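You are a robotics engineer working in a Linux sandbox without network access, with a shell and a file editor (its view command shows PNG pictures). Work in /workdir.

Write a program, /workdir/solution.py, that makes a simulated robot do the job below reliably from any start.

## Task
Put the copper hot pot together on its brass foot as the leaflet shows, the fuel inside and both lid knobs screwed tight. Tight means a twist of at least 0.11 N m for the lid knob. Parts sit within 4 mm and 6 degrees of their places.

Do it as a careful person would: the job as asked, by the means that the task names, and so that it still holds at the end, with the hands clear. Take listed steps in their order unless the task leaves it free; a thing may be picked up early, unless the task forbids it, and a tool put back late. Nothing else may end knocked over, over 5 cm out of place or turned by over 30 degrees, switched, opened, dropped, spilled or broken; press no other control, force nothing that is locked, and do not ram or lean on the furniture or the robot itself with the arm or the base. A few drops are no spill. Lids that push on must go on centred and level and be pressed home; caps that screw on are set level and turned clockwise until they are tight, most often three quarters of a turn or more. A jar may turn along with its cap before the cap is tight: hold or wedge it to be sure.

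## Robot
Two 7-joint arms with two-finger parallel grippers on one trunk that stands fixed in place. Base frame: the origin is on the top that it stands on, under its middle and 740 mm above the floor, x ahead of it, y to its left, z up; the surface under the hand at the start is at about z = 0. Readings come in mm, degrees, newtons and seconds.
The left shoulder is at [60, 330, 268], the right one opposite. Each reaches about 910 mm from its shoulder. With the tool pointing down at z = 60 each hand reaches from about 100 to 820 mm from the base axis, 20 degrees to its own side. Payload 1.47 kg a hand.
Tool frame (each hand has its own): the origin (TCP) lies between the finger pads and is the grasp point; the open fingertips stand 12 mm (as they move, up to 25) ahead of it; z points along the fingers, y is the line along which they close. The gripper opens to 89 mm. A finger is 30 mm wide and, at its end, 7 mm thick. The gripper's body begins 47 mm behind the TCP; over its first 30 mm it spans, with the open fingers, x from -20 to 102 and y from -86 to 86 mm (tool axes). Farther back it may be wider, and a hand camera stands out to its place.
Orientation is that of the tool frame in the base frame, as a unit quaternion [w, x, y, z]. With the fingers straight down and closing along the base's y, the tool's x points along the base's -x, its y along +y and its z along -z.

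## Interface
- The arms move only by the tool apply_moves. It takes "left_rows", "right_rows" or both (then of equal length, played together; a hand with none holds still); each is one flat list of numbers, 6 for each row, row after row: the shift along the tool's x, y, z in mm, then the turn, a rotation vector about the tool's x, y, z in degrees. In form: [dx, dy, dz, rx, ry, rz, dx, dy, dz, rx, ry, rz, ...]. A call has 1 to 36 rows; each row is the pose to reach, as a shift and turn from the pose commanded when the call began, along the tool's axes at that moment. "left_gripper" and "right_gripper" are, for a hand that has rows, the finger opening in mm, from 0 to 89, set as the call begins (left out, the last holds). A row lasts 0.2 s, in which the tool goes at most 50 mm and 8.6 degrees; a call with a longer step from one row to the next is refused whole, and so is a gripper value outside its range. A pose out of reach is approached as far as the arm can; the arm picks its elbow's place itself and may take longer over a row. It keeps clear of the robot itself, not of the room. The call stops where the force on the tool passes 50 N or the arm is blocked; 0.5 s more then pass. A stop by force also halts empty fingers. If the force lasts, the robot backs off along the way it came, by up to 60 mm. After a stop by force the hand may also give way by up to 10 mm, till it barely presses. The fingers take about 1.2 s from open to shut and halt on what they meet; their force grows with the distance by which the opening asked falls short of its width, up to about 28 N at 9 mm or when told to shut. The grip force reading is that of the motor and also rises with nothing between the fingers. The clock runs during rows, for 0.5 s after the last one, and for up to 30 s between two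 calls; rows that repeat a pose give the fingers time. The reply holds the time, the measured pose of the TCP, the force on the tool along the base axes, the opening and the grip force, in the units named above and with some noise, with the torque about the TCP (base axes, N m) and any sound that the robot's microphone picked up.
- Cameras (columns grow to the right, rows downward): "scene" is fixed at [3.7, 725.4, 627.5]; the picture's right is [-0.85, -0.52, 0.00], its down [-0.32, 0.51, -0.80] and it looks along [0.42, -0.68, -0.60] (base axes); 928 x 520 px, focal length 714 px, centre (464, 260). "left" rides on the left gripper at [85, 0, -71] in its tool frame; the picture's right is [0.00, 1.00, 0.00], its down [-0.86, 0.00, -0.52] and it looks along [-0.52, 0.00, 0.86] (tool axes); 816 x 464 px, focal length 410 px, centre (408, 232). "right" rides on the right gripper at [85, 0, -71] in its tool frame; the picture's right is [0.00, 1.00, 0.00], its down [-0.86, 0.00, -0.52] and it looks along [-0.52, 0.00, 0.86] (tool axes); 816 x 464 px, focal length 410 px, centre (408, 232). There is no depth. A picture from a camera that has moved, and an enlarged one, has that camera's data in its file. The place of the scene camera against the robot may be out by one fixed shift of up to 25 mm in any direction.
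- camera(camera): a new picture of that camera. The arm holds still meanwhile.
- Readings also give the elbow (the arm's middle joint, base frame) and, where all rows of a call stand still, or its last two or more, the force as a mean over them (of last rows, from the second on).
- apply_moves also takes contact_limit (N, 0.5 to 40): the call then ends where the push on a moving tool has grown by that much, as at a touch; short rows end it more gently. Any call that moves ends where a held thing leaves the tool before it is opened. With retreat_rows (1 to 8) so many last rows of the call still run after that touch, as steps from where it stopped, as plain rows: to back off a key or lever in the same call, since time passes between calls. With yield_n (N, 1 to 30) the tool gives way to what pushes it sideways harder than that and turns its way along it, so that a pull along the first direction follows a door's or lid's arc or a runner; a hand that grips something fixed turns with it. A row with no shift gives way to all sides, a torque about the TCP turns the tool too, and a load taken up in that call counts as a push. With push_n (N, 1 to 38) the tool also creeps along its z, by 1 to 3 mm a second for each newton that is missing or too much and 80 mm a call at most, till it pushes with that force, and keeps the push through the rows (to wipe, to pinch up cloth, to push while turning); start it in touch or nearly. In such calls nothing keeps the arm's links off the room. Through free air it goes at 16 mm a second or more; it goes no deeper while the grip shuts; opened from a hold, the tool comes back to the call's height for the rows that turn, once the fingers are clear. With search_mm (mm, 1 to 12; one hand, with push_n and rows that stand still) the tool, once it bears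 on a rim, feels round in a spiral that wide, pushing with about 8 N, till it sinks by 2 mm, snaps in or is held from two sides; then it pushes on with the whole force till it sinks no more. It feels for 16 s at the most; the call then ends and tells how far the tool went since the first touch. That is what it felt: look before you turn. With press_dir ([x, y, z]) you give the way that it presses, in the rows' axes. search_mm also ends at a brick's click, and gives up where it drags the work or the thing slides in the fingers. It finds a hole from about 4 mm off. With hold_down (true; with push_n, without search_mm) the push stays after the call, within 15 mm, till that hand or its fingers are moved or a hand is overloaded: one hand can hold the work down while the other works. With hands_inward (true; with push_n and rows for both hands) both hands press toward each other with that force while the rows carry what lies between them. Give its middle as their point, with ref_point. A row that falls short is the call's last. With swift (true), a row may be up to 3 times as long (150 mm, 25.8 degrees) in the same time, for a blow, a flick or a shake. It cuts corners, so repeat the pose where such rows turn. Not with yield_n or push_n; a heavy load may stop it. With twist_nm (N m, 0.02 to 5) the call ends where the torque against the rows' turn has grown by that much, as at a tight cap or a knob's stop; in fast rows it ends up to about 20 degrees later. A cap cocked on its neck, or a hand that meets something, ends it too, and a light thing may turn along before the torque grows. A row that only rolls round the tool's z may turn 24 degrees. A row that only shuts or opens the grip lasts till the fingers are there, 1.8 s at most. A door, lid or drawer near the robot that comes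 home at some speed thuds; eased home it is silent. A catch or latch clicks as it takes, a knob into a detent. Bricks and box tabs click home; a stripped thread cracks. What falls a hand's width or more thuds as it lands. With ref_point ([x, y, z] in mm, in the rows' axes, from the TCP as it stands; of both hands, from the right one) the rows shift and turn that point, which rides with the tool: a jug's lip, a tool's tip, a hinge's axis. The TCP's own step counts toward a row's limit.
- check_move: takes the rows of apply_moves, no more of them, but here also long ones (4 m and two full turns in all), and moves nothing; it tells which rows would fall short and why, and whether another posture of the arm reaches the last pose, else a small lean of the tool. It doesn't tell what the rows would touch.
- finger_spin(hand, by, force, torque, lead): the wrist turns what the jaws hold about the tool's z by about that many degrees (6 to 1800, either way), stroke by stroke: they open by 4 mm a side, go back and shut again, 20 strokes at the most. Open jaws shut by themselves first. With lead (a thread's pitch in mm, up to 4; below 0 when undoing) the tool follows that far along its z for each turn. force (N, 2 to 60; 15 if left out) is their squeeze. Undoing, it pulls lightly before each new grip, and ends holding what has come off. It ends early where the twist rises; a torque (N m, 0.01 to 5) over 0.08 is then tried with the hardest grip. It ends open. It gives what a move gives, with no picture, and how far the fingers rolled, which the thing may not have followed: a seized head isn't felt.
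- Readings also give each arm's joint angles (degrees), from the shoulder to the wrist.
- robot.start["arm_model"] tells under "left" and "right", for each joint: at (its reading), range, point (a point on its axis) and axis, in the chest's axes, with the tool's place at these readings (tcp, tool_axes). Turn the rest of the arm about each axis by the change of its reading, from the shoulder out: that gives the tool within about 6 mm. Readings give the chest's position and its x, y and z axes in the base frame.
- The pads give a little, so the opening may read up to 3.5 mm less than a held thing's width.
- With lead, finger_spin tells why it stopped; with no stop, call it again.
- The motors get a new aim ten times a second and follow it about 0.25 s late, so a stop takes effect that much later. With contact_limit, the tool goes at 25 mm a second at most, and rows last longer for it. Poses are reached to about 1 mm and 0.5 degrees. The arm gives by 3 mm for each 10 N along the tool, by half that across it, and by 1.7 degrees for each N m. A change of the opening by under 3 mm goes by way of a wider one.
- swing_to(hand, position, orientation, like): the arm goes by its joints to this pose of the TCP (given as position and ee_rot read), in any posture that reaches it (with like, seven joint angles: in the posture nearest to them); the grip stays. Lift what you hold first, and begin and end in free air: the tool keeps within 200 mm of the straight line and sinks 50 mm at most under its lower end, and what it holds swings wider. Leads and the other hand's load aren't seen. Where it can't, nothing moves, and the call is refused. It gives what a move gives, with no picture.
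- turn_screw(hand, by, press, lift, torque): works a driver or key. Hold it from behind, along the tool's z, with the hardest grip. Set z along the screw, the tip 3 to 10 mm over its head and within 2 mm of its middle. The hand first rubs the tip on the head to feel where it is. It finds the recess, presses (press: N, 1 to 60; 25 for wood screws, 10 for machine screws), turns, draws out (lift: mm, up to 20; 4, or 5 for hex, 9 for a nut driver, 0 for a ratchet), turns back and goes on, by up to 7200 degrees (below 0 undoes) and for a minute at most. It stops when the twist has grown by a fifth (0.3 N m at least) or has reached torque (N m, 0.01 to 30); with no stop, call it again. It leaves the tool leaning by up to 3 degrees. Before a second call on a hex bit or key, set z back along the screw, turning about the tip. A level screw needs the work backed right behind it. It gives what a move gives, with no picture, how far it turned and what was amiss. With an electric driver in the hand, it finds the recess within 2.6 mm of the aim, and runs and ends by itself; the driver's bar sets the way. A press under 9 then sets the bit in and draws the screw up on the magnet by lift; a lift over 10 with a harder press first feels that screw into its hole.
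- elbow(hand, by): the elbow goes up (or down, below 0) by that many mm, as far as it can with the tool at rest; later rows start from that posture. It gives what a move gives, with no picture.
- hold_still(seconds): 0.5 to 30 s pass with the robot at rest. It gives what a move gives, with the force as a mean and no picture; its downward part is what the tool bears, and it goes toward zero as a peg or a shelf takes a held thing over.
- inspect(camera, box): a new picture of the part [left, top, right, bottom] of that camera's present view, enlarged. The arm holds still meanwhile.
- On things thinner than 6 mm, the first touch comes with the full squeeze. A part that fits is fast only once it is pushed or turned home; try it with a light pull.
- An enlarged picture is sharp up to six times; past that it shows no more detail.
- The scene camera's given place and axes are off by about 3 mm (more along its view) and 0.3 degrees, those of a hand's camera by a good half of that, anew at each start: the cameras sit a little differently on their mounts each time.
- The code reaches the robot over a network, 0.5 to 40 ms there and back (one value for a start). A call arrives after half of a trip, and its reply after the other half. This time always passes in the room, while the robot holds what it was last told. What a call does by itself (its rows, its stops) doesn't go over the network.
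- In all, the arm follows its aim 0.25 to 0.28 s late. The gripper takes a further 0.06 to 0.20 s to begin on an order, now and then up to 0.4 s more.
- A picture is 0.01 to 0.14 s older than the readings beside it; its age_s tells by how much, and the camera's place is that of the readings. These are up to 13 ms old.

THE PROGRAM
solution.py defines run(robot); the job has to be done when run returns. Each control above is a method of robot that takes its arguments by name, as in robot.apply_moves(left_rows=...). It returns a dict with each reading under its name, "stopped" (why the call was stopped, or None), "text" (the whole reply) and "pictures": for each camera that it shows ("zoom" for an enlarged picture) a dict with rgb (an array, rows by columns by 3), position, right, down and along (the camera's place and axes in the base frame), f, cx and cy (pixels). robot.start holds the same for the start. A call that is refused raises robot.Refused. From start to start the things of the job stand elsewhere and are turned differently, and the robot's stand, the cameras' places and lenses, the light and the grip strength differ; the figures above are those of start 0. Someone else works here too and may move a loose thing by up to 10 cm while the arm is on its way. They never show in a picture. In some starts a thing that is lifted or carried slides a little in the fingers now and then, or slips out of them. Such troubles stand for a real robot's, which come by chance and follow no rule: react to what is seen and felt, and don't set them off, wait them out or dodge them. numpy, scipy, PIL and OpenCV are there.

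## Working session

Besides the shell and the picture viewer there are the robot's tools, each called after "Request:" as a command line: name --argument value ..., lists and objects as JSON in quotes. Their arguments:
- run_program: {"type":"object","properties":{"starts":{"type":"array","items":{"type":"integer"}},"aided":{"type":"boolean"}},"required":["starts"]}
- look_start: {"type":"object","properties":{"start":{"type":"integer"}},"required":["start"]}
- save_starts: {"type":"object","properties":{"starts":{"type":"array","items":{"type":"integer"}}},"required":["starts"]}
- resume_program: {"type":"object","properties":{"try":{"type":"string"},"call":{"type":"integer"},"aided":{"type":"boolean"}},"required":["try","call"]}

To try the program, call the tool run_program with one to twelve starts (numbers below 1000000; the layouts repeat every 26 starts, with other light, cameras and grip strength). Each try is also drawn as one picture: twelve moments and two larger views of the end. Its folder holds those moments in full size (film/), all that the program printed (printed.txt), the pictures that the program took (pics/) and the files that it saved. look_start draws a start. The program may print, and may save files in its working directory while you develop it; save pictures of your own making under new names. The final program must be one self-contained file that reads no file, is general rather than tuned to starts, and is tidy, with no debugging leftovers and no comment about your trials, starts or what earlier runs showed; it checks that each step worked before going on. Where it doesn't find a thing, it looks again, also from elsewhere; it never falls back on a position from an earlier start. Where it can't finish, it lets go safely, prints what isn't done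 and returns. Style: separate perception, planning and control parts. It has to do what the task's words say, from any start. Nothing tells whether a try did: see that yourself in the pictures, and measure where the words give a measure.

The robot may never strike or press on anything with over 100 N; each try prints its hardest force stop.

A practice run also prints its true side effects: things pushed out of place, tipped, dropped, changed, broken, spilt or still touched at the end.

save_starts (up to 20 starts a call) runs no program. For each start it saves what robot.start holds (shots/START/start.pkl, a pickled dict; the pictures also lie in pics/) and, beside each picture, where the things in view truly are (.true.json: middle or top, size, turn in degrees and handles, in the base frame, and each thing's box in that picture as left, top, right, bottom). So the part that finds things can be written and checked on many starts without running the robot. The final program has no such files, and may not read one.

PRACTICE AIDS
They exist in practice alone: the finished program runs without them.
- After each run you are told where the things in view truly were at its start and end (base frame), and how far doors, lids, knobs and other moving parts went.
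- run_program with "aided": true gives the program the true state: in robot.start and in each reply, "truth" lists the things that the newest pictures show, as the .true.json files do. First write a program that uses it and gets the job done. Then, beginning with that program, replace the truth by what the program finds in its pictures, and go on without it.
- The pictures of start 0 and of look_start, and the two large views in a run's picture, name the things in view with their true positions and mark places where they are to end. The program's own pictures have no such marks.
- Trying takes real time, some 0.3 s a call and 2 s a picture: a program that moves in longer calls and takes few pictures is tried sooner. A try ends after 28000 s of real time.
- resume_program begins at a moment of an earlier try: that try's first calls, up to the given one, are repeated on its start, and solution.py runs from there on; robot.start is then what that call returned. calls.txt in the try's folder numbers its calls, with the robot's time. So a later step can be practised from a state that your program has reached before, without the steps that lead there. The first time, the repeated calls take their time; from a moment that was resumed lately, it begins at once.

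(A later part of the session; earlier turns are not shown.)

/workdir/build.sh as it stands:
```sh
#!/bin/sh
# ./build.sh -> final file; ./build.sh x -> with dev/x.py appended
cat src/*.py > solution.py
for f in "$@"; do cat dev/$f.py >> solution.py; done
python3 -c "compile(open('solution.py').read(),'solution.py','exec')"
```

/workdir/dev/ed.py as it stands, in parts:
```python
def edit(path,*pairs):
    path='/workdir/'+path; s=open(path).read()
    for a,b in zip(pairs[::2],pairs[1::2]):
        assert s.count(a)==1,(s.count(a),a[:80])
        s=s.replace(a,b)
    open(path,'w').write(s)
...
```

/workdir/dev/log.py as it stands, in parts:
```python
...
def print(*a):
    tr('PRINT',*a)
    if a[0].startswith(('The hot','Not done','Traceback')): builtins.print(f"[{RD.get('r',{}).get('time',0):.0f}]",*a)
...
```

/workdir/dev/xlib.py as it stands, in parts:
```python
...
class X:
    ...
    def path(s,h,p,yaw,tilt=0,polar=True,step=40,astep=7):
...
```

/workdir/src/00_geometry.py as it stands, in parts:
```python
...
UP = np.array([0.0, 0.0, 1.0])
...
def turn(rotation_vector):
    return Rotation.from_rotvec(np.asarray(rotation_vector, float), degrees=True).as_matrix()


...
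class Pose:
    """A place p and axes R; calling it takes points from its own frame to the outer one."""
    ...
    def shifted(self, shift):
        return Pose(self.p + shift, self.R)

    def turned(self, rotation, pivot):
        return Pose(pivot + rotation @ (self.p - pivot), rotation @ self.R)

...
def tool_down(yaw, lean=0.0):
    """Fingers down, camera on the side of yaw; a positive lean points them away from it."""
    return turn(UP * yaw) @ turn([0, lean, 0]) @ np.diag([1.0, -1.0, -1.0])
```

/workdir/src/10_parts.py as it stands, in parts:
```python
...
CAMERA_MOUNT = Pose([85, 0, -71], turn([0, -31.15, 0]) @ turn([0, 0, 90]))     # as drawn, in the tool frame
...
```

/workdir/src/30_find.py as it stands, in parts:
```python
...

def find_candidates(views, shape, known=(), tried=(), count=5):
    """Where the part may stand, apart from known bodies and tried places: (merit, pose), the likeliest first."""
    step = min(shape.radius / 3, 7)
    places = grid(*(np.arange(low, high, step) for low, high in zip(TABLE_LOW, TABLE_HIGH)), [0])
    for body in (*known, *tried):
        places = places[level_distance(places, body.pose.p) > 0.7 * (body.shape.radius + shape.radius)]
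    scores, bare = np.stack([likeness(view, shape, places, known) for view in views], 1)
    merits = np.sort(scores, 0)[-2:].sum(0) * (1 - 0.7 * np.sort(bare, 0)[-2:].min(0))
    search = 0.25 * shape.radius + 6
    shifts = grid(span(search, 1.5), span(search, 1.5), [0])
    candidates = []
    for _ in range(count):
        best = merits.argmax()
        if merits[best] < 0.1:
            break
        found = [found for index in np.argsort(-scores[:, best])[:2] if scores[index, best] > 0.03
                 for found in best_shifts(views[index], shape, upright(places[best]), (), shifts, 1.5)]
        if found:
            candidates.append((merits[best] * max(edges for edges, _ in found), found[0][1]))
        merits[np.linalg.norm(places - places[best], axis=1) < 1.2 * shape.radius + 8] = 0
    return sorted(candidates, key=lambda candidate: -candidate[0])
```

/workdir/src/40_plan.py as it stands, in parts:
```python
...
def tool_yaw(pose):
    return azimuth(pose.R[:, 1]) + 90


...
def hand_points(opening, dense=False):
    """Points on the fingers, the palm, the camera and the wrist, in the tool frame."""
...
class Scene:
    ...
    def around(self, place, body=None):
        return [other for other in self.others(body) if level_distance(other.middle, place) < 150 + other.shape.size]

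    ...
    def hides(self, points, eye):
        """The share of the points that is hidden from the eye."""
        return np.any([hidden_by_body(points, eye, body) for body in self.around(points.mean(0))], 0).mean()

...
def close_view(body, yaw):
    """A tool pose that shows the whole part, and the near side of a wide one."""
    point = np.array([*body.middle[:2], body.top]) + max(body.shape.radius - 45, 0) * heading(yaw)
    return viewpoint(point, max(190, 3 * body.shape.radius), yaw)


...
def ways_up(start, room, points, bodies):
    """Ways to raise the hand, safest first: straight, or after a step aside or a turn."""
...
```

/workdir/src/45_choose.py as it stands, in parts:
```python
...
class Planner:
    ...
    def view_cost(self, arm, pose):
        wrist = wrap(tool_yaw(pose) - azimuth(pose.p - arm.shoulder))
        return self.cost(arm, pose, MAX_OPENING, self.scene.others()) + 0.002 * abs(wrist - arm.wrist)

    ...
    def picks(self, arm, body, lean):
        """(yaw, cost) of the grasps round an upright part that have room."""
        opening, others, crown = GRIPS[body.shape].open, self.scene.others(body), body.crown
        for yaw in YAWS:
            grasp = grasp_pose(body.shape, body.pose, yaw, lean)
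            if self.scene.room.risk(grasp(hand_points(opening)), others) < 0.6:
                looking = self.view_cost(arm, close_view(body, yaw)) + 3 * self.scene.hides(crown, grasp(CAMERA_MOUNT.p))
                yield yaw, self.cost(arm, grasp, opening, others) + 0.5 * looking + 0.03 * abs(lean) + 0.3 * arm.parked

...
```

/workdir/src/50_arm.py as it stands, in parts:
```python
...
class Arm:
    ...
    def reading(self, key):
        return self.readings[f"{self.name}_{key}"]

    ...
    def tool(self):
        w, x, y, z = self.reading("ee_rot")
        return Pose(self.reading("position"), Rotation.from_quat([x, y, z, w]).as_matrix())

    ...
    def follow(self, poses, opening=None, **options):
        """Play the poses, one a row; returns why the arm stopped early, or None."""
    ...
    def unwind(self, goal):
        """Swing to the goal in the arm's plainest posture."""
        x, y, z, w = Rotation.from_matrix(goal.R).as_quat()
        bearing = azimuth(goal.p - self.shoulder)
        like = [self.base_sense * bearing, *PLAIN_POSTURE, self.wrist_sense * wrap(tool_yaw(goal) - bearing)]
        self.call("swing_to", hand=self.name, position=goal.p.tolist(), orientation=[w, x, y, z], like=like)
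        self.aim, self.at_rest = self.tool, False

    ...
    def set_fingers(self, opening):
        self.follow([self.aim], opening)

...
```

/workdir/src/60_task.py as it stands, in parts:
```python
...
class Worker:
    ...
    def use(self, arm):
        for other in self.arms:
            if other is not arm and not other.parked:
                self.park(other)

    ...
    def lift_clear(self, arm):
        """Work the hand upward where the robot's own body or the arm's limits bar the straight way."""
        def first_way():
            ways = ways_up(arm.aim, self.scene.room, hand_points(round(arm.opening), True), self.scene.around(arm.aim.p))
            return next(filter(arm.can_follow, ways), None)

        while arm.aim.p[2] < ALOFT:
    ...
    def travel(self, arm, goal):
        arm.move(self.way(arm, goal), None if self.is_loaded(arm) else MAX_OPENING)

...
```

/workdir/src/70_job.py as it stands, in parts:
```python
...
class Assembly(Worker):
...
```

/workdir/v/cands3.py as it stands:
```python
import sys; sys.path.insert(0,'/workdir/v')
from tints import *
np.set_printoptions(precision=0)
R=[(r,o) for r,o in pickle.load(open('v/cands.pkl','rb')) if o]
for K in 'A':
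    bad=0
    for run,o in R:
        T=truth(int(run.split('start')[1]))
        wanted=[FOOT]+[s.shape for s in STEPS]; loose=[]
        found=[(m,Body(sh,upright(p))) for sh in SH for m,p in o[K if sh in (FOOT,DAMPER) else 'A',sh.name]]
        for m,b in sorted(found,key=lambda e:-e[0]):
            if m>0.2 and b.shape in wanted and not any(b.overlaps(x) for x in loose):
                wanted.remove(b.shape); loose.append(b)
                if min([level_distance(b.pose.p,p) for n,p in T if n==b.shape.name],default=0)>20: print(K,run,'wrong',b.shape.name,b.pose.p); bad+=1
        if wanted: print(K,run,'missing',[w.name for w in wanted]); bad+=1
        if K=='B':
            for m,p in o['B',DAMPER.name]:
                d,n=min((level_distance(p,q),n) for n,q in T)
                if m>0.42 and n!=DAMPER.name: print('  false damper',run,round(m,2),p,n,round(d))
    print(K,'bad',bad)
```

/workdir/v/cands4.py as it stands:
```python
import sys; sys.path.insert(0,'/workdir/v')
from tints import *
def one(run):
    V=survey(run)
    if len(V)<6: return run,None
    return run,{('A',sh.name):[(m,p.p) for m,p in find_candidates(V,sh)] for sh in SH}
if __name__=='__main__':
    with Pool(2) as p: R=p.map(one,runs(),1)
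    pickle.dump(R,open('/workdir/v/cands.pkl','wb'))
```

```bash
cd /workdir && python3 - <<'E'
import sys; sys.path.insert(0,'dev')
from ed import edit
edit('src/45_choose.py',
"""                looking = self.view_cost(arm, close_view(body, yaw)) + 3 * self.scene.hides(crown, grasp(CAMERA_MOUNT.p))
""",
"""                hidden = self.scene.hides(crown, grasp(CAMERA_MOUNT.p))
                looking = self.view_cost(arm, close_view(body, yaw)) + 3 * hidden
""")
edit('src/60_task.py',
"""            ways = ways_up(arm.aim, self.scene.room, hand_points(round(arm.opening), True), self.scene.around(arm.aim.p))
            return next(filter(arm.can_follow, ways), None)
""",
"""            points, bodies = hand_points(round(arm.opening), True), self.scene.around(arm.aim.p)
            return next(filter(arm.can_follow, ways_up(arm.aim, self.scene.room, points, bodies)), None)
""")
edit('src/30_find.py',"known=(), tried=(), count=5):","known=(), tried=(), count=8):")
E
./build.sh; cat v/tints.py | head -30; time (OMP_NUM_THREADS=1 python3 v/cands4.py; python3 v/cands2.py; python3 v/cands3.py)
```

```text
import sys,json,re; sys.path.insert(0,'/workdir/dev')
from lv import *
from multiprocessing import Pool
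SH=list(dict.fromkeys([FOOT]+[s.shape for s in STEPS]))
def truth(n):
    T=json.load(open(f'/workdir/shots/{n%26}/pics/000_scene.true.json'))['things']
    for c in ('left','right'): T+=json.load(open(f'/workdir/shots/{n%26}/pics/000_{c}.true.json'))['things']
    out={}
    for t in T: out[(t['name'],tuple(t['centre'][:2]))]=1
    return [(a,np.array([*b,0.])) for a,b in out]
def survey(run):
    view,n,F=log(run); V=[]
    for i in range(min(n,8)):
        v=view(i)
        if 'survey' not in v.who: break
        V.append(v)
    return V
def one(run):
    n=int(run.split('start')[1]); V=survey(run); out=[]
    if len(V)<6: return run,[]
    for name,P in truth(n):
        for sh in SH:
            if sh.name!=name: continue
            for v in V:
                r,h=sh.patch; px=v.project(P+h*UP)
                if not v.sees((P+h*UP)[None])[0] or np.linalg.norm(P-v.camera.p)>850: continue
                pix=v.project(P[None,None]+circle(r,h,10)); ins=((pix>0)&(pix<v.size)).all(2)
                col=sample(v.tint,pix).sum(1)/np.maximum(ins.sum(1),1)[:,None]
                cov=(ins-sample(v.mat,pix)).mean(1)[0]; ar=sample(v.mat,v.project(P[None,None]+circle(sh.radius+9,h,12))).mean(1)[0]
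                out.append((name,*col[0],cov,ar))
brass foot A 77 true low [0.68 0.73 0.73 0.78] false hi [0.3  0.32 0.33] worst [('start150', np.float64(0.68), np.float64(0.2)), ('start20', np.float64(0.73), np.float64(0.21)), ('start141', np.float64(0.73), np.float64(0.21))]
fuel cup A 77 true low [1.05 1.08 1.15 1.16] false hi [0.67 0.7  0.72] worst [('start2022', np.float64(1.22), np.float64(0.7)), ('start1', np.float64(1.2), np.float64(0.67)), ('start1016', np.float64(1.15), np.float64(0.61))]
fuel tablet A 77 true low [1.28 1.37 1.38 1.41] false hi [0 0 0] worst [('start2026', np.float64(1.28), np.int64(0)), ('start207', np.float64(1.37), np.int64(0)), ('start1012', np.float64(1.38), np.int64(0))]
vented stand A 77 true low [0.48 0.49 0.66 0.66] false hi [0.31 0.33 0.34] worst [('start2016', np.float64(0.49), np.float64(0.27)), ('start2018', np.float64(0.48), np.float64(0.21)), ('start146', np.float64(0.66), np.float64(0.27))]
copper bowl A 77 true low [0.41 0.42 0.47 0.51] false hi [0.46 0.48 0.5 ] worst [('start150', np.float64(0.42), np.float64(0.39)), ('start1', np.float64(0.58), np.float64(0.37)), ('start20', np.float64(0.41), np.float64(0.19))]
copper chimney A 77 true low [0.36 0.5  0.54 0.64] false hi [0.48 0.56 0.58] worst [('start8', np.float64(0.36), np.float64(0.17)), ('start150', np.float64(0.54), np.float64(0.33)), ('start2025', np.float64(0.89), np.float64(0.58))]
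ring lid A 77 true low [0.98 1.   1.03 1.06] false hi [0.59 0.66 0.69] worst [('start4', np.float64(0.98), np.float64(0.36)), ('start2021', np.float64(1.03), np.float64(0.41)), ('start108', np.float64(1.0), np.float64(0.33))]
lid knob A 154 true low [0.56 0.6  0.67 0.69] false hi [0.45 0.61 0.61] worst [('start2023', np.float64(0.6), np.float64(0.29)), ('start1009', np.float64(0.56), np.float64(0.24)), ('start203', np.float64(0.69), np.float64(0.28))]
brass damper A 77 true low [0.3  0.45 0.67 0.72] false hi [0.43 0.71 0.79] worst [('start2020', np.float64(0.3), np.float64(0.15)), ('start0', np.float64(0.45), np.float64(0.15)), ('start114', np.float64(0.67), np.float64(0.29))]
A bad 0
real	2m12.283s
user	4m12.691s
sys	0m5.464s
```

```bash
cd /workdir && cat src/50_arm.py; sed -n 160,345p src/40_plan.py
```

```text
# ======================================================================================
# Control: one arm
# ======================================================================================

FELL_SHORT = "the arm fell short"
PLAIN_POSTURE = (-25.0, 0.0, 125.0, 0.0, 80.0)      # joints 2 to 6 with the hand upright at middle reach


class Setback(Exception):
    """Something did not work out, and can be tried again."""
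    attempts = 1            # how many of a step's attempts it uses up


class OutOfReach(Setback):
    """The arm does not get there from the posture that it is in."""


class GraveSetback(Setback):
    """Something that should not be tried often: a search in vain, or a move that ran into something."""
    attempts = 4


class Arm:
    """Moves are rows from the commanded pose, so the arm keeps track of that as its aim."""

    def __init__(self, robot, name, readings):
        self.robot, self.name, self.readings = robot, name, readings
        model = robot.start["arm_model"][name]
        self.shoulder = np.add(model["point"][1], readings["chest position"])
        self.side = float(np.sign(self.shoulder[1]))
        self.base_sense = np.sign(model["axis"][0][2])
        self.wrist_sense = -np.sign(np.dot(model["axis"][-1], model["tool_axes"][2]))
        self.lens = robot.start["pictures"][name]
        self.mount = CAMERA_MOUNT
        self.calibrated = self.at_rest = False
        self.parked = True
        self.aim = self.tool
        self.passed = self.aim.p        # the middle of the last move

    def call(self, control, **arguments):
        try:
            reply = getattr(self.robot, control)(**arguments)
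        except self.robot.Refused as refusal:
            raise Setback(f"{control} was refused: {refusal}") from refusal
        self.readings.update(reply)
        return reply

    def reading(self, key):
        return self.readings[f"{self.name}_{key}"]

    @property
    def tool(self):
        w, x, y, z = self.reading("ee_rot")
        return Pose(self.reading("position"), Rotation.from_quat([x, y, z, w]).as_matrix())

    @property
    def opening(self):
        return float(self.reading("grip_width"))

    @property
    def wrist(self):
        return self.wrist_sense * self.reading("joint angles")[-1]

    @property
    def is_contorted(self):
        return abs(np.subtract(self.reading("joint angles")[1:6], PLAIN_POSTURE)).max() > 70

    def rows(self, poses):
        """Shifts and turns from the aim; the turns count on past half a turn."""
        to_aim, rows, last = self.aim.inverse(), [], np.zeros(3)
        for step in (to_aim @ pose for pose in poses):
            short = rotation_vector(step.R)
            last = min(short, short - 360 * unit(short), key=lambda vector: np.linalg.norm(vector - last))
            rows += [round(float(value), 4) for value in (*step.p, *last)]
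        return {f"{self.name}_rows": rows}

    def can_follow(self, path):
        every = len(path) // 16 + 1
        return "fall short" not in self.call("check_move", **self.rows(path[(len(path) - 1) % every::every]))["text"]

    def can_reach(self, poses):
        """Whether the arm can go round to the first pose and on through the others."""
        return self.can_follow(arc_path(self.shoulder, self.aim, poses[0], self.wrist, 150, 40) + list(poses[1:]))

    def follow(self, poses, opening=None, **options):
        """Play the poses, one a row; returns why the arm stopped early, or None."""
        if opening is not None:
            options[f"{self.name}_gripper"] = float(np.clip(opening, 0, MAX_OPENING))
        self.parked = self.at_rest = False
        for first in range(0, len(poses), 36):
            rows, start = poses[first:first + 36], self.aim.p
            reply = self.call("apply_moves", **self.rows(rows), **options)
            stopped = reply["stopped"] and reply["stopped"].split(";")[0].rstrip(".")
            self.passed = (start + self.tool.p) / 2
            moved, self.aim = rows[-1] is not self.aim, rows[-1]
            if "push_n" in options:
                self.aim = self.aim.shifted(self.aim.axis * ((self.tool.p - self.aim.p) @ self.aim.axis))
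            miss = self.aim.inverse() @ self.tool
            if not stopped and (np.linalg.norm(miss.p) > 10 or np.linalg.norm(rotation_vector(miss.R)) > 6):
                stopped = FELL_SHORT
            if stopped:
                self.aim = self.tool
                return stopped
            if moved:
                self.aim = self.aim @ Pose(0.3 * miss.p, turn(0.3 * rotation_vector(miss.R)))
        return None

    def move(self, poses, opening=None, **options):
        stopped = self.follow(poses, opening, **options)
        if stopped == FELL_SHORT:
            raise OutOfReach(stopped)
        if stopped:
            raise GraveSetback(stopped) if "passed its limit" in stopped else Setback(stopped)

    def unwind(self, goal):
        """Swing to the goal in the arm's plainest posture."""
        x, y, z, w = Rotation.from_matrix(goal.R).as_quat()
        bearing = azimuth(goal.p - self.shoulder)
        like = [self.base_sense * bearing, *PLAIN_POSTURE, self.wrist_sense * wrap(tool_yaw(goal) - bearing)]
        self.call("swing_to", hand=self.name, position=goal.p.tolist(), orientation=[w, x, y, z], like=like)
        self.aim, self.at_rest = self.tool, False

    def raise_elbow(self):
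        self.call("elbow", hand=self.name, by=100)
        self.at_rest = False

    def line(self, goal, step=25.0, **options):
        self.move(line_path(self.aim, goal, step), **options)

    def rise(self, height, **options):
        self.line(self.aim.shifted(height * UP), **options)

    def lower(self, goal, gentle=15.0):
        """Go down to the goal, slowly at the end; returns why it stopped, as at a touch."""
        slow = goal.shifted(np.clip(self.aim.p[2] - goal.p[2], 0, gentle) * UP)
        return self.follow(line_path(self.aim, slow, 5.0, 2.0) + line_path(slow, goal, 2.0), contact_limit=4)

    def set_fingers(self, opening):
        self.follow([self.aim], opening)

    def rest(self):
        if not self.at_rest:
            self.follow([self.aim])
            self.at_rest = True

    def settle(self, goal, point, tolerance):
        """Each move lands a little differently: repeat it till a point of the tool frame is on target."""
        for _ in range(8):
            self.line(goal)
            self.rest()
            if level_distance(self.tool(point), goal(point)) < tolerance:
                break

    def twist(self):
        """The mean torque against a clockwise turn."""
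        torques = []
        for _ in range(4):
            self.follow([self.aim])
            torques.append(self.reading("wrist_torque")[2])
        return float(np.mean(torques))

    def look(self, point=None, radius=None):
        """A picture of the hand's camera, enlarged round the point if one is given."""
        self.rest()
        if point is None:
            picture = self.call("camera", camera=self.name)["pictures"][self.name]
        else:
            size = np.array(self.lens["rgb"].shape[1::-1])
            *offset, depth = (self.tool @ self.mount).inverse()(point)
            half = size * np.clip(self.lens["f"] * radius / depth / size[1], 1 / 12, 1 / 2)
            pixel = (self.lens["cx"], self.lens["cy"]) + self.lens["f"] * np.array(offset) / depth
            middle = np.clip(pixel, half, size - half)
            box = [int(round(v)) for v in (*(middle - half), *(middle + half))]
            picture = self.call("inspect", camera=self.name, box=box)["pictures"]["zoom"]
        return View(picture, self.mount, self.tool, self.opening)

    def look_at(self, body, margin=12.0):
        return self.look(body.middle, np.hypot(body.shape.radius, 0.3 * body.shape.height) + margin)


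@dataclass
class Load:
    """A part in a hand; held is its pose in the tool frame."""
    arm: Arm
    shape: Shape
    held: Pose
    width: float

    @property
    def body(self):
        return Body(self.shape, self.arm.tool @ self.held)

    @property
    def points(self):
        return np.concatenate([hand_points(round(self.width)), self.held(envelope(self.shape))])

    @property
    def is_held(self):
        return abs(self.arm.opening - self.width) < min(4, 0.6 * self.width)

    def check(self):
        if not self.is_held:
            raise Setback(f"the {self.shape.name} has slipped out of the fingers")

    def tool_for(self, pose):
        return pose @ self.held.inverse()


        """Where the step's part may go; the yaw of a knob's seat points away from the chimney."""
        base = self.part(step.base).pose
        if step.shape is KNOB:
            return [upright(base(STUD_CIRCLE * heading(side)) + step.seat * UP, base.yaw + side) for side in (0, 180)]
        return [upright(base.p + step.seat * UP, base.yaw)]

    def free_studs(self):
        return [seat for seat in self.seats(KNOB_STEP)
                if all(level_distance(seat.p, knob.pose.p) > 30 for knob in self.knobs())]

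    def is_on_stud(self, knob):
        """Whether a knob may have caught the thread, so that it would drag the lid along."""
        seat = Body(KNOB, self.seat(KNOB_STEP, knob.middle))
        return level_distance(knob.middle, seat.middle) < 7 and abs(knob.middle[2] - seat.middle[2]) < 8

    def target(self, step):
        """The seat, drawn a little toward the foot's axis so that errors do not add up."""
        seat = self.seats(step)[0].p
        inward = (self.part(FOOT).pose.p - seat) * (1, 1, 0)
        return seat + unit(inward) * min(0.6 * np.linalg.norm(inward), 0.8)

    def seat(self, step, place):
        return min(self.seats(step), key=lambda seat: level_distance(seat.p, place))

    def is_seated(self, step, body):
        """Whether the part is on its seat; the tablet need only be in its cup."""
        seat = self.seat(step, body.pose.p).p
        play, height = (6 if step.shape is TABLET else 3.3), (1 if step.shape is KNOB else 2.5)
        over = body.pose.p[2] - seat[2]
        return level_distance(body.pose.p, seat) < play and -2.8 < over < height and body.pose.tilt < 4.5


def ramp(value, easy, limit):
    return np.maximum(0.0, (value - easy) / (limit - easy)) ** 2


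def strain(shoulder, places, axes):
    """0 for tool poses that the arm takes with ease, 1 about at its limits."""
    x, y, z = (places - WRIST_BACK * axes[..., 2] - shoulder).T
    stretch = np.hypot(np.hypot(x, y) - WRIST_INWARD, z)
    twist = abs(wrap(90 + np.degrees(np.arctan2(axes[..., 1, 1], axes[..., 0, 1]) - np.arctan2(y, x))))
    points = places[..., None, :] + hand_points(40) @ np.swapaxes(axes, -1, -2)
    own, other = (level_distance(points, shoulder * (1, side, 1)) for side in (1, -1))
    other = other - SHOULDER_BULGE * (points[..., 2] > shoulder[2] / 2)
    crowding = ramp(own.min(-1), 120, 70) + ramp(other.min(-1), 130, 95)
    return ramp(stretch, 560, 650) + ramp(stretch, 165, 134) + ramp(twist, 120, 172) + crowding


def grasp_pose(shape, pose, yaw, lean=0.0):
    """The tool's pose round an upright part."""
    grip, axes = GRIPS[shape], tool_down(yaw, lean)
    tips = max(grip.tips, grip.floor + 15 * abs(np.sin(np.radians(lean))))
    return Pose(pose.p + tips * UP + grip.offset * axes[:, 1] - fingertip_reach(grip.width) * axes[:, 2], axes)


def hold_poses(body, hold):
    """Places and axes of the tool, from about above, that close on a part in any pose, and how
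    far off the middle of the pads each has it."""
    around, swing, side = grid(YAWS + azimuth(body.pose.R[2]), np.radians(YAWS), (1, -1)).T
    outward, along = (heading(around + by) @ body.pose.R.T for by in (0, 90))
    axis = np.broadcast_to(body.pose.axis, outward.shape)
    closing, third = (axis, outward) if hold.endwise else (outward, axis)
    closing, approach = side[:, None] * closing, np.cos(swing)[:, None] * third + np.sin(swing)[:, None] * along
    usable = (approach[:, 2] < -0.6) & (abs(closing[:, 2]) < 0.65) & ((side > 0) | (hold.radius > 0))
    axes = np.stack([np.cross(closing, approach), closing, approach], -1)[usable]
    contacts = body.pose(hold.height * UP) + hold.radius * outward[usable]
    pads = grid((0, -8, 8), [0], (-11, -5))
    places = contacts - np.einsum("nij,pj->pni", axes, pads + fingertip_reach(hold.width) * UP)
    off_centre = np.linalg.norm(pads - pads[0], axis=1).repeat(len(axes))
    return places.reshape(-1, 3), np.tile(axes, (len(pads), 1, 1)), off_centre


def righting(axes_in_hand):
    """The hand's axes that stand a part most nearly upright, and a cost for the tilt that is left."""
    options = np.array([tool_down(0, lean) @ turn([roll, 0, 0]) for lean, roll in LEANS])
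    tilts = np.degrees(np.arccos(np.clip(axes_in_hand @ options[:, 2].T, -1, 1)))
    costs = 0.002 * tilts + 0.025 * np.maximum(tilts - 10, 0) + abs(LEANS) @ (0.001, 0.012)
    return options[costs.argmin(-1)], costs.min(-1)


def scraping(points, bodies):
    """0 for points clear of the bodies and the table, growing as more of them touch."""
    return 0.25 * np.clip(1.5 - clearance(points, bodies), 0, 3).sum(-1)


def viewpoint(point, distance, yaw):
    """The tool pose that has the point in the middle of the picture at that distance."""
    axes = tool_down(yaw)
    return Pose(point - axes @ CAMERA_MOUNT(distance * UP), axes)


def close_view(body, yaw):
    """A tool pose that shows the whole part, and the near side of a wide one."""
    point = np.array([*body.middle[:2], body.top]) + max(body.shape.radius - 45, 0) * heading(yaw)
    return viewpoint(point, max(190, 3 * body.shape.radius), yaw)


def line_path(start, goal, step=45.0, turn_step=8.0):
    rotation = rotation_vector(goal.R @ start.R.T)
    count = int(max(1, np.ceil(np.linalg.norm(goal.p - start.p) / step), np.ceil(np.linalg.norm(rotation) / turn_step)))
    return [Pose(start.p + share * (goal.p - start.p), turn(share * rotation) @ start.R)
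            for share in np.arange(1, count + 1) / count]


def even_path(poses, step, turn_step=8.0):
    """The way through these poses, in even steps."""
    fine = [pose for a, b in zip(poses, poses[1:]) for pose in line_path(a, b, step / 8, turn_step / 8)]
    path, last = [], poses[0]
    for pose, following in zip(fine, fine[1:]):
        ahead = last.inverse() @ following
        if np.linalg.norm(ahead.p) > step or np.linalg.norm(rotation_vector(ahead.R)) > turn_step:
            path.append(pose)
            last = pose
    return path + fine[-1:]


def arc_path(shoulder, start, goal, wrist, step=45.0, turn_step=7.5):
    """Poses that go round the arm's base, turning the wrist the way that stays in its range.

    wrist is about how far the hand is turned, at the start, from pointing its camera outward.
    """
    ends = []
    for pose, near in ((start, wrist), (goal, 0.0)):
        bearing = azimuth(pose.p - shoulder)
        yaw = bearing + near + wrap(tool_yaw(pose) - bearing - near)
        lean = rotation_vector(tool_down(yaw).T @ pose.R)
        ends.append([level_distance(pose.p, shoulder), bearing, pose.p[2], yaw, *lean])
    first, last = np.array(ends)
    change = abs(last - first)
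    length = np.linalg.norm([change[0], max(first[0], last[0]) * np.radians(change[1]), change[2]])
    count = int(max(1, np.ceil(length / step), np.ceil((change[3] + np.linalg.norm(change[4:])) / turn_step)))
    bounds = (max(start.p[0], goal.p[0], shoulder[0] + 390), np.inf)
    return [Pose([*np.minimum((shoulder + radius * heading(bearing))[:2], bounds), z], tool_down(yaw) @ turn(lean))
            for radius, bearing, z, yaw, *lean in np.linspace(first, last, count + 1)[1:]]


def route(shoulder, start, goal, wrist, room, points, bodies):
    """An arc to the goal, raised so that these points of the tool frame pass over everything."""
    arc = [start, *arc_path(shoulder, start, goal, wrist)]
    height = CLEARANCE + max(pose.p[2] + room.depths(pose(points), bodies).max() for pose in arc)
    raised = [pose.shifted(max(height - pose.p[2], 0) * UP) for pose in arc]
    return line_path(start, raised[0]) + raised[1:] + line_path(raised[-1], goal)


def ways_up(start, room, points, bodies):
    """Ways to raise the hand, safest first: straight, or after a step aside or a turn."""
    steps = [0 * UP, *(length * way for length in (10, 30) for way in heading(YAWS[::3]))]
    options = []
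    for rise, step, angle in product((0, 30), steps, (0, -25, 25)):
        lifted = start.shifted(rise * UP)
        aside = lifted.turned(turn(angle * UP), lifted.p).shifted(step)
        path = line_path(start, lifted, 15) + line_path(lifted, aside, 5, 5)
        path += line_path(aside, aside.shifted((60 - rise) * UP), 15)
        risk = max(scraping(pose(points), bodies) + room.risk(pose(points), ()) for pose in path)
        options.append((risk + 0.01 * (np.linalg.norm(step) + abs(angle)), path))
    least = min(cost for cost, _ in options)
    return [path for cost, path in sorted(options, key=lambda option: option[0]) if cost < least + 0.5]


def low_routes(shoulder, start, goal, wrist, room, points, bodies):
    """Ways for a load, best first: round things rather than over them, so that it has not far to fall."""
    arc = [start, *arc_path(shoulder, start, goal, wrist, 12.0, 4.0)]
    places, axes = np.array([pose.p for pose in arc]), np.array([pose.R for pose in arc])
    offsets = np.einsum("tij,pj->tpi", axes, points)
    sideways = unit(np.cross(UP, goal.p - start.p))
    phase = np.linspace(0, np.pi, len(arc))[:, None]
    options = []
    for bow, wave in product(span(160, 32), span(50, 25)):
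        way = places + (bow * np.sin(phase) + wave * np.sin(2 * phase)) * sideways
        swept = way[:, None] + offsets
        needed = way[:, 2] + room.depths(swept.reshape(-1, 3), bodies).reshape(len(arc), -1).max(1) + CLEARANCE
        steps = np.linalg.norm(np.diff(way[:, :2], axis=0, prepend=way[:1, :2]), axis=1)
        apart = abs(np.subtract.outer(steps.cumsum(), steps.cumsum()))
        way[:, 2] = (needed - 4 * np.maximum(apart - 12, 0)).max(1)
        effort = strain(shoulder, way, axes).max()
        effort += ramp(swept[..., 0].max() - room.far_edge, -50, -25)
        options.append((steps @ (way[:, 2] + offsets[..., 2].min(1)) + 4000 * effort + abs(bow) + abs(wave), way))
    for _, way in sorted(options, key=lambda option: option[0])[:len(options) // 2]:
        yield even_path([start, *map(Pose, way, axes), goal], 30.0)
```

```bash
cd /workdir && cat > dev/plift.py <<'E'


def run(robot):
    import time
    np.set_printoptions(precision=1,suppress=True,linewidth=200)
    job=Assembly(robot); arm,left=job.arms; r=arm.readings
    left.parked=False
    keep=job.scene.room.heights.copy()
    job.scene.room.heights=keep*0+100
    job.use(arm)
    def show(t,s=None):
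        print(t,arm.tool.p,f"yaw {tool_yaw(arm.tool):.0f}",np.array(arm.reading('joint angles')).astype(int),f"t {r['time']:.1f}",s)
    def turnby(a,n): return arm.follow([arm.aim.turned(turn(a*s*UP),arm.aim.p) for s in np.arange(1,n+1)/n])
    for trial,place in enumerate(([135,108,152],[135,108,152],[175,149,158])):
        job.scene.room.heights=keep*0+100
        arm.unwind(Pose([400,-150,300],tool_down(60)))
        try:
            job.travel(arm,Pose(place,tool_down(191 if trial<2 else 150))); arm.set_fingers(25)
        except Setback as e: print('setback',e)
        show('home')
        for i in range(15):
            s=turnby(-80,11) or turnby(80,11) if trial==0 else (turnby(-60,8) if i==0 else None)
            s=s or arm.follow([arm.aim.shifted(np.array([-4.,0,0]))])
            if s: break
        show(f'step {i}',s)
        job.scene.room.heights=keep*0+20
        move=arm.move
        def traced(path,*a,**k):
            move(path,*a,**k); show('  moved')
        arm.move=traced
        t=time.process_time()
        try: job.lift_clear(arm)
        except Setback as e: print('setback',e)
        arm.move=move
        show('lifted',time.process_time()-t)
E
./build.sh plift
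```

```text
(no output)
```

Request:
run_program --starts '[3039]' --aided true

```text
start 3039: the program ran to its end; ended at 79 s after 65 calls; force stops 0; side effects: none; picture: runs/038_start3039/film.png
truly, at the start (base frame, mm): brass foot middle [191.0, 78.0, 7.0], turned -61.0 degrees; fuel cup middle [368.0, 121.0, 11.0], turned 140.0 degrees; fuel tablet middle [453.0, 51.0, 9.0], turned 86.0 degrees; vented stand middle [521.0, 332.0, 29.0], turned -107.0 degrees; copper bowl middle [256.0, 304.0, 38.0], turned -69.0 degrees; copper chimney middle [376.0, 23.0, 35.0], turned 57.0 degrees; ring lid middle [260.0, -167.0, 16.0], turned -79.0 degrees; brass damper middle [408.0, -60.0, 16.0], turned -107.0 degrees; lid knob middle [478.0, -199.0, 13.0], turned 153.0 degrees; lid knob middle [336.0, -307.0, 13.0], turned -176.0 degrees; copper pot leaflet middle [627.0, -4.0, 133.0], turned -88.0 degrees; slotted divider middle [346.0, -386.0, 37.0], turned 0.0 degrees; slotted divider middle [346.0, -421.0, 37.0], turned 0.0 degrees; slotted divider middle [346.0, -456.0, 37.0], turned 0.0 degrees; divider rack middle [346.0, -439.0, 14.0], turned -90.0 degrees; slotted divider middle [346.0, -491.0, 37.0], turned 0.0 degrees
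truly, at the end (base frame, mm): brass foot middle [191.0, 78.0, 7.0], turned -61.0 degrees; fuel cup middle [368.0, 121.0, 11.0], turned 140.0 degrees; fuel tablet middle [453.0, 51.0, 9.0], turned 86.0 degrees; vented stand middle [521.0, 332.0, 29.0], turned -107.0 degrees; copper bowl middle [256.0, 304.0, 38.0], turned -69.0 degrees; copper chimney middle [376.0, 23.0, 35.0], turned 57.0 degrees; ring lid middle [260.0, -167.0, 16.0], turned -79.0 degrees; brass damper middle [408.0, -60.0, 16.0], turned -107.0 degrees; lid knob middle [478.0, -199.0, 13.0], turned 153.0 degrees; lid knob middle [336.0, -307.0, 13.0], turned -176.0 degrees; food tray middle [266.0, 545.0, 6.0], turned -90.0 degrees
home [134.5 107.5 149. ] yaw 191 [  56    1   23  129    0   49 -109] t 14.0 None
step 2 [128.  109.6 151. ] yaw 128 [ 53   1  28 129   0  50 -46] t 28.8 the arm fell short
  moved [128.6  98.7 211.6] yaw 128 [ 52  -6  27 125   3  60 -50] t 31.0 None
  moved [126.2  98.6 271.7] yaw 128 [ 57  -8  22 118   3  69 -50] t 32.8 None
  moved [127.2  98.2 331.9] yaw 128 [ 56  -9  22 109   3  79 -50] t 34.7 None
lifted [127.2  98.2 331.9] yaw 128 [ 56  -9  22 109   3  79 -50] t 34.7 0.296183956
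home [135.2 110.2 147. ] yaw 191 [  59    1   21  129   -1   49 -109] t 43.3 None
step 14 [ 80.7 109.4 150.5] yaw 131 [ 62   0  24 129   0  50 -43] t 56.8 None
  moved [ 71.9 101.6 208.4] yaw 131 [ 62  -6  25 126   2  59 -44] t 58.9 None
  moved [ 62.7 100.2 269.4] yaw 131 [ 62  -9  25 119   4  69 -44] t 61.0 None
  moved [ 64.6 100.2 329.9] yaw 131 [ 62 -10  24 110   4  79 -45] t 62.9 None
lifted [ 64.6 100.2 329.9] yaw 131 [ 62 -10  24 110   4  79 -45] t 62.9 0.27817864400000003
home [178.3 145.3 157.8] yaw 150 [ 51   9  25 118  -4  53 -70] t 72.2 None
step 0 [177.5 146.3 158. ] yaw 139 [ 52   9  24 118  -4  53 -59] t 73.2 the arm fell short
  moved [177.3 136.9 218. ] yaw 139 [ 51   3  25 115  -1  62 -62] t 75.4 None
  moved [178.2 137.  278.9] yaw 139 [ 50   0  25 107   0  71 -62] t 77.2 None
  moved [177.5 135.6 337.4] yaw 139 [ 50   0  25  98   0  81 -63] t 79.1 None
lifted [177.5 135.6 337.4] yaw 139 [ 50   0  25  98   0  81 -63] t 79.1 0.3255952449999999
```

```bash
cd /workdir && ./build.sh log cut && cat dev/log.py dev/cut.py ev.sh tv.sh
```

```text
# ---- dev logging ----
import pickle,sys,traceback,time as _time,builtins
np.set_printoptions(precision=1,suppress=True,linewidth=200)
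LOG=[]; TR=open('trace.txt','w'); RD={}
def tr(*a):
    builtins.print(f"[{RD.get('r',{}).get('time',0):6.1f}]",*a,file=TR,flush=True)
def print(*a):
    tr('PRINT',*a)
    if a[0].startswith(('The hot','Not done','Traceback')): builtins.print(f"[{RD.get('r',{}).get('time',0):.0f}]",*a)
def caller(n=3): return '<'.join(f.name for f in traceback.extract_stack()[::-1][2:2+n])
_look=Arm.look
def look(self,*a,**k):
    v=_look(self,*a,**k); v.id=len(LOG)
    LOG.append((f"{v.id} {caller()}",cv2.imencode('.jpg',v.rgb,[1,97,cv2.IMWRITE_JPEG_SAMPLING_FACTOR,cv2.IMWRITE_JPEG_SAMPLING_FACTOR_444])[1],v.focal,v.centre,v.camera.p,v.camera.R,v.tool.p,v.tool.R,v.opening)); tr('look',LOG[-1][0]); return v
Arm.look=look
_call=Arm.call
def call(self,control,**k):
    RD['r']=self.readings
    r=_call(self,control,**k)
    if control=='apply_moves':
        o={a:b for a,b in k.items() if 'rows' not in a}
        tr('  mv',self.name[0],len(k[self.name+'_rows'])//6,o,'->',self.tool.p,f"yaw {tool_yaw(self.tool):.0f} J7 {self.wrist:.0f} w {self.opening}",'F',self.reading('ft_force'),'Tz',self.reading('wrist_torque')[2],r['stopped'] or '',r.get('sound') or '','SHORT' if 'out of reach' in r['text'] else '',caller(4),'J',np.array(self.reading('joint angles')).astype(int))
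    if control=='check_move' and 'fall short' in r['text']: tr('  check',self.name[0],r['text'].split('(')[-1][:90])
    return r
Arm.call=call
FITS=[]
def wrapfit(name):
    f=globals()[name]
    def g(view,what,*a,**k):
        t=_time.process_time(); r=f(view,what,*a,**k); sh=getattr(what,'shape',what)
        guess=what.pose if isinstance(what,Body) else a[0]
        FITS.append((name,getattr(view,'id',-1),sh.name,guess.p,guess.R,r.pose.p,r.pose.R,r.support))
        tr(' ',name,getattr(view,'id',-1),sh.name,'guess',guess.p,'->',r.pose.p,f"yaw {r.pose.yaw:.1f} tilt {r.pose.tilt:.1f} sup {r.support:.2f} n {r.points} cpu {_time.process_time()-t:.1f}"); return r
    globals()[name]=g
for n in ('fit_standing','fit_held','fit_yaw'): wrapfit(n)
_plan=Worker.first_in_reach
def first_in_reach(self,body,options):
    r=_plan(self,body,options)
    tr('plan',body.shape.name,body.pose.p,r and (r.arm.name,f"cost {r.cost:.2f} best {options[0].cost:.2f} yaw {r.yaw:.0f} lean {r.lean} final {r.final_yaw:.0f} stroke {r.stroke}",r.target),len(options)); return r
Worker.first_in_reach=first_in_reach
FALLEN=[]; _ff=fit_fallen
def fit_fallen(views,shape,place,reach,others):
    t=_time.process_time(); r=_ff(views,shape,place,reach,others); b=Body(shape,r.pose)
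    truth=[(x['centre'],x.get('tilt')) for x in RD['r'].get('truth') or [] if x['name']==shape.name]
    FALLEN.append(([v.id for v in views],shape.name,place,reach,[(o.shape.name,o.pose.p,o.pose.R) for o in others],truth,r.pose.p,r.pose.R,r.support))
    tr('FALLEN',len(FALLEN)-1,[v.id for v in views],shape.name,'at',place,f'reach {reach:.0f} ->',b.middle,f"tilt {b.pose.tilt:.0f} sup {r.support:.2f} cpu {_time.process_time()-t:.0f}",'truth',truth); return r
_rescues=Planner.rescues
def rescues(self,body):
    t=_time.process_time(); r=_rescues(self,body)
    tr('RESCUES',len(r),[(o.arm.name[0],f"{o.cost:.1f} w{o.width} lean {np.degrees(np.arccos(-o.grasp.R[2,2])):.0f} rest {righting(body.pose.axis@o.grasp.R)[1]:.1f}") for o in r[:2]],f"cpu {_time.process_time()-t:.0f}"); return r
Planner.rescues=rescues
_sits=Assembly.sits
def sits(self,step,body):
    r=_sits(self,step,body); tr('SITS',body.shape.name,r,body.pose.p-self.scene.built[0].pose.p,f"yaw {body.pose.yaw:.1f}"); return r
Assembly.sits=sits
_kh=Assembly.knob_is_home
def knob_is_home(self,arm,knob):
    r=_kh(self,arm,knob); lid=self.scene.part(LID); tr('KNOB',r,'lid',lid.pose.p-self.scene.built[0].pose.p,f"twist {wrap(lid.pose.yaw-self.scene.part(BOWL).pose.yaw,180):.1f} r {level_distance(knob.pose.p,lid.pose.p):.1f} z {knob.pose.p[2]-lid.pose.p[2]:.1f}"); return r
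Assembly.knob_is_home=knob_is_home
_tw=Arm.twist
def twist(self):
    r=_tw(self); tr(f'TWIST {r:.3f}'); return r
Arm.twist=twist
_run=run
def run(robot):
    try: _run(robot)
    except Exception: print(traceback.format_exc())
    finally: pickle.dump((LOG,FITS),open('log.pkl','wb')); pickle.dump(FALLEN,open('fallen.pkl','wb'))


class Cut(BaseException): pass
_call2=Arm.call
def call2(self,control,**k):
    if self.readings.get('time',0)>CUT: raise Cut()
    return _call2(self,control,**k)
Arm.call=call2
CUT=900
_run2=run
def run(robot):
    try: _run2(robot)
    except Cut: builtins.print('cut')
#!/bin/sh
# ./ev.sh run-glob [width] : the events of runs
for r in runs/$1; do echo "== $r"; grep -h "PRINT\|FALLEN\|RESCUES\|DROP" $r/trace.txt | grep -v "is fitted\|on purpose" | sed 's/PRINT//; s/\[ */[/g; s/  */ /g; s/\.[0-9]\([] ]\)/\1/g; s/copper //; s/stopped in row/row/' | cut -c1-${2:-170}; done
#!/bin/sh
# ./tv.sh run t0 t1
awk -F'[][]' -v a=$2 -v b=$3 '$2>=a && $2<=b' runs/$1/trace.txt | grep -v "follow<rest\|twist<" | sed 's/follow<//; s/_gripper//; s/; the commanded pose.*one//; s/<attempt.*//; s/the force on the tool changed by as much as was asked/TOUCH/; s/ cpu.*//; s/  */ /g' | cut -c1-${4:-190}
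```

Request:
run_program --starts '[3034,3036,3039,2045]' --aided true

```text
start 3034: the program ran to its end; ended at 576 s after 477 calls; force stops 0; side effects: none; picture: runs/039_start3034/film.png
truly, at the start (base frame, mm): brass foot middle [258.0, 198.0, 7.0], turned -81.0 degrees; fuel cup middle [454.0, 288.0, 11.0], turned -56.0 degrees; fuel tablet middle [408.0, 210.0, 9.0], turned 104.0 degrees; vented stand middle [395.0, 425.0, 29.0], turned 92.0 degrees; copper bowl middle [236.0, 422.0, 38.0], turned -101.0 degrees; copper chimney middle [433.0, 116.0, 35.0], turned 104.0 degrees; ring lid middle [180.0, -32.0, 16.0], turned 14.0 degrees; brass damper middle [523.0, -186.0, 16.0], turned -122.0 degrees; lid knob middle [481.0, -69.0, 13.0], turned -103.0 degrees; lid knob middle [340.0, 72.0, 13.0], turned 32.0 degrees; bitter melon ring middle [375.0, 608.0, 13.0], turned 141.0 degrees; bitter melon ring middle [302.0, 608.0, 13.0], turned 124.0 degrees; pierced corn round middle [375.0, 682.0, 17.0], turned 141.0 degrees; pierced corn round middle [302.0, 682.0, 17.0], turned 124.0 degrees; bitter melon ring middle [229.0, 608.0, 13.0], turned 107.0 degrees; food tray middle [266.0, 645.0, 6.0], turned -90.0 degrees
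truly, at the end (base frame, mm): brass foot middle [258.0, 198.0, 7.0], turned -81.0 degrees; fuel cup middle [259.0, 198.0, 17.0], turned -71.0 degrees; fuel tablet middle [258.0, 197.0, 19.0], turned 91.0 degrees; vented stand middle [257.0, 198.0, 35.0], turned 44.0 degrees; copper bowl middle [257.0, 197.0, 94.0], turned -122.0 degrees; copper chimney middle [258.0, 197.0, 153.0], turned 101.0 degrees; ring lid middle [256.0, 197.0, 122.0], turned 57.0 degrees; brass damper middle [257.0, 197.0, 196.0], turned -77.0 degrees; lid knob middle [292.0, 252.0, 128.0], turned 9.0 degrees; lid knob middle [221.0, 143.0, 128.0], turned -31.0 degrees; bitter melon ring middle [229.0, 608.0, 13.0], turned 107.0 degrees; pierced corn round middle [229.0, 682.0, 17.0], turned 107.0 degrees; bitter melon ring middle [156.0, 608.0, 13.0], turned 90.0 degrees; bitter melon ring middle [302.0, 608.0, 13.0], turned 124.0 degrees; pierced corn round middle [156.0, 682.0, 17.0], turned 90.0 degrees; pierced corn round middle [302.0, 682.0, 17.0], turned 124.0 degrees
[576] The hot pot is together.

start 3036: the program ran to its end; ended at 628 s after 519 calls; force stops 0; side effects: none; picture: runs/039_start3036/film.png
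truly, at the start (base frame, mm): brass foot middle [248.0, 420.0, 7.0], turned -90.0 degrees; fuel cup middle [432.0, 509.0, 11.0], turned 102.0 degrees; fuel tablet middle [407.0, 434.0, 9.0], turned -10.0 degrees; vented stand middle [357.0, 641.0, 29.0], turned 94.0 degrees; copper bowl middle [51.0, 571.0, 38.0], turned -172.0 degrees; copper chimney middle [427.0, 339.0, 35.0], turned 84.0 degrees; ring lid middle [246.0, 144.0, 16.0], turned -162.0 degrees; brass damper middle [453.0, 126.0, 16.0], turned -100.0 degrees; lid knob middle [263.0, 576.0, 13.0], turned 92.0 degrees; lid knob middle [106.0, 426.0, 13.0], turned 38.0 degrees; bitter melon ring middle [106.0, 858.0, 13.0], turned 90.0 degrees; bitter melon ring middle [179.0, 858.0, 13.0], turned 107.0 degrees; slotted divider middle [296.0, -36.0, 37.0], turned 0.0 degrees; slotted divider middle [296.0, -71.0, 37.0], turned 0.0 degrees; pierced corn round middle [106.0, 932.0, 17.0], turned 90.0 degrees; slotted divider middle [296.0, -106.0, 37.0], turned 0.0 degrees
truly, at the end (base frame, mm): brass foot middle [248.0, 420.0, 7.0], turned -90.0 degrees; vented stand middle [248.0, 422.0, 35.0], turned 94.0 degrees; copper bowl middle [248.0, 420.0, 94.0], turned 121.0 degrees; copper chimney middle [248.0, 420.0, 153.0], turned 115.0 degrees; ring lid middle [247.0, 419.0, 122.0], turned -60.0 degrees; brass damper middle [249.0, 420.0, 196.0], turned -40.0 degrees; lid knob middle [214.0, 475.0, 128.0], turned -86.0 degrees; lid knob middle [280.0, 363.0, 128.0], turned -49.0 degrees; square pot middle [296.0, -325.0, 32.0], turned -90.0 degrees
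[628] The hot pot is together.

start 3039: the program ran to its end; ended at 598 s after 475 calls; force stops 0; side effects: none; picture: runs/039_start3039/film.png
truly, at the start (base frame, mm): brass foot middle [191.0, 78.0, 7.0], turned -61.0 degrees; fuel cup middle [368.0, 121.0, 11.0], turned 140.0 degrees; fuel tablet middle [453.0, 51.0, 9.0], turned 86.0 degrees; vented stand middle [521.0, 332.0, 29.0], turned -107.0 degrees; copper bowl middle [256.0, 304.0, 38.0], turned -69.0 degrees; copper chimney middle [376.0, 23.0, 35.0], turned 57.0 degrees; ring lid middle [260.0, -167.0, 16.0], turned -79.0 degrees; brass damper middle [408.0, -60.0, 16.0], turned -107.0 degrees; lid knob middle [478.0, -199.0, 13.0], turned 153.0 degrees; lid knob middle [336.0, -307.0, 13.0], turned -176.0 degrees; copper pot leaflet middle [627.0, -4.0, 133.0], turned -88.0 degrees; slotted divider middle [346.0, -386.0, 37.0], turned 0.0 degrees; slotted divider middle [346.0, -421.0, 37.0], turned 0.0 degrees; slotted divider middle [346.0, -456.0, 37.0], turned 0.0 degrees; divider rack middle [346.0, -439.0, 14.0], turned -90.0 degrees; slotted divider middle [346.0, -491.0, 37.0], turned 0.0 degrees
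truly, at the end (base frame, mm): brass foot middle [191.0, 78.0, 7.0], turned -61.0 degrees; fuel cup middle [191.0, 79.0, 17.0], turned 156.0 degrees; fuel tablet middle [190.0, 77.0, 19.0], turned 117.0 degrees; vented stand middle [192.0, 78.0, 35.0], turned -167.0 degrees; copper bowl middle [193.0, 78.0, 94.0], turned 177.0 degrees; copper chimney middle [193.0, 77.0, 153.0], turned 40.0 degrees; ring lid middle [193.0, 79.0, 122.0], turned -3.0 degrees; brass damper middle [192.0, 78.0, 196.0], turned -77.0 degrees; lid knob middle [128.0, 83.0, 128.0], turned 103.0 degrees; lid knob middle [258.0, 76.0, 128.0], turned 137.0 degrees; pierced corn round middle [229.0, 582.0, 17.0], turned 107.0 degrees; pierced corn round middle [156.0, 582.0, 17.0], turned 90.0 degrees; pierced corn round middle [302.0, 582.0, 17.0], turned 124.0 degrees; pierced lotus slice middle [208.0, 695.0, 12.0], turned 141.0 degrees; bitter melon ring middle [229.0, 508.0, 13.0], turned 107.0 degrees; fish cake tube middle [131.0, 695.0, 17.0], turned 141.0 degrees
[598] The hot pot is together.

start 2045: the program ran to its end; ended at 598 s after 505 calls; force stops 0; side effects: none; picture: runs/039_start2045/film.png
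truly, at the start (base frame, mm): brass foot middle [287.0, 362.0, 7.0], turned -85.0 degrees; fuel cup middle [365.0, 228.0, 11.0], turned 173.0 degrees; fuel tablet middle [425.0, 500.0, 9.0], turned 173.0 degrees; vented stand middle [316.0, 605.0, 29.0], turned -127.0 degrees; copper bowl middle [138.0, 562.0, 38.0], turned -176.0 degrees; copper chimney middle [475.0, 310.0, 35.0], turned 91.0 degrees; ring lid middle [189.0, 159.0, 16.0], turned 89.0 degrees; brass damper middle [342.0, 104.0, 16.0], turned 13.0 degrees; lid knob middle [324.0, 24.0, 13.0], turned 134.0 degrees; lid knob middle [391.0, 42.0, 13.0], turned 151.0 degrees; slotted divider middle [346.0, -86.0, 37.0], turned 0.0 degrees; slotted divider middle [346.0, -122.0, 37.0], turned 0.0 degrees; slotted divider middle [346.0, -156.0, 37.0], turned 0.0 degrees; divider rack middle [346.0, -139.0, 14.0], turned -90.0 degrees; copper pot leaflet middle [627.0, 368.0, 133.0], turned -92.0 degrees; slotted divider middle [346.0, -192.0, 37.0], turned 0.0 degrees
truly, at the end (base frame, mm): brass foot middle [287.0, 362.0, 7.0], turned -85.0 degrees; fuel cup middle [287.0, 361.0, 17.0], turned -157.0 degrees; vented stand middle [288.0, 361.0, 35.0], turned -158.0 degrees; copper bowl middle [288.0, 360.0, 94.0], turned 105.0 degrees; copper chimney middle [288.0, 360.0, 153.0], turned 107.0 degrees; ring lid middle [289.0, 360.0, 122.0], turned 103.0 degrees; brass damper middle [288.0, 361.0, 196.0], turned 58.0 degrees; lid knob middle [304.0, 297.0, 128.0], turned -137.0 degrees; lid knob middle [274.0, 423.0, 128.0], turned 45.0 degrees; square pot middle [346.0, -375.0, 32.0], turned -90.0 degrees
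[598] The hot pot is together.
```

```bash
cd /workdir; ./ev.sh '039_*' 200; grep -c SHORT runs/039_*/trace.txt; grep -h "plan lid knob" runs/039_start3039/trace.txt
```

```text
== runs/039_start2045
[69] Setback: the arm fell short.
[103] The fuel cup stopped 3 mm over its seat.
[231] Setback: row 8 (left hand): the held thing left the tool.
[415] The knob is tight at 0.18 N m.
[562] The knob is tight at 0.19 N m.
[598] The hot pot is together.
== runs/039_start3034
[374] The knob is tight at 0.17 N m.
[528] The knob is tight at 0.18 N m.
[575] The hot pot is together.
== runs/039_start3036
[69] Setback: the arm fell short.
[105] The fuel cup stopped 2 mm over its seat.
[383] The knob is tight at 0.18 N m.
[396] Moving the lid knob to a free place; it is tilted by 0 degrees.
[396] RESCUES 91 [('l', '0 w25 lean 30 rest 0.0'), ('l', '1 w25 lean 30 rest 0.0')] cpu 1
[558] The knob is tight at 0.18 N m.
[627] The hot pot is together.
== runs/039_start3039
[404] The knob is tight at 0.18 N m.
[560] The knob is tight at 0.18 N m.
[598] The hot pot is together.
runs/039_start2045/trace.txt:3
runs/039_start3034/trace.txt:0
runs/039_start3036/trace.txt:1
runs/039_start3039/trace.txt:0
[ 258.7] plan lid knob [ 338. -310.    0.] ('right', 'cost 0.30 best 0.30 yaw 90 lean 0.0 final 40 stroke 80', array([257.2,  76.5, 116.1])) 460
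[ 411.5] plan lid knob [ 480.8 -201.7    0. ] ('right', 'cost 0.67 best 0.67 yaw -90 lean 0.0 final 218 stroke 80', array([128.3,  81.7, 116.1])) 200
```

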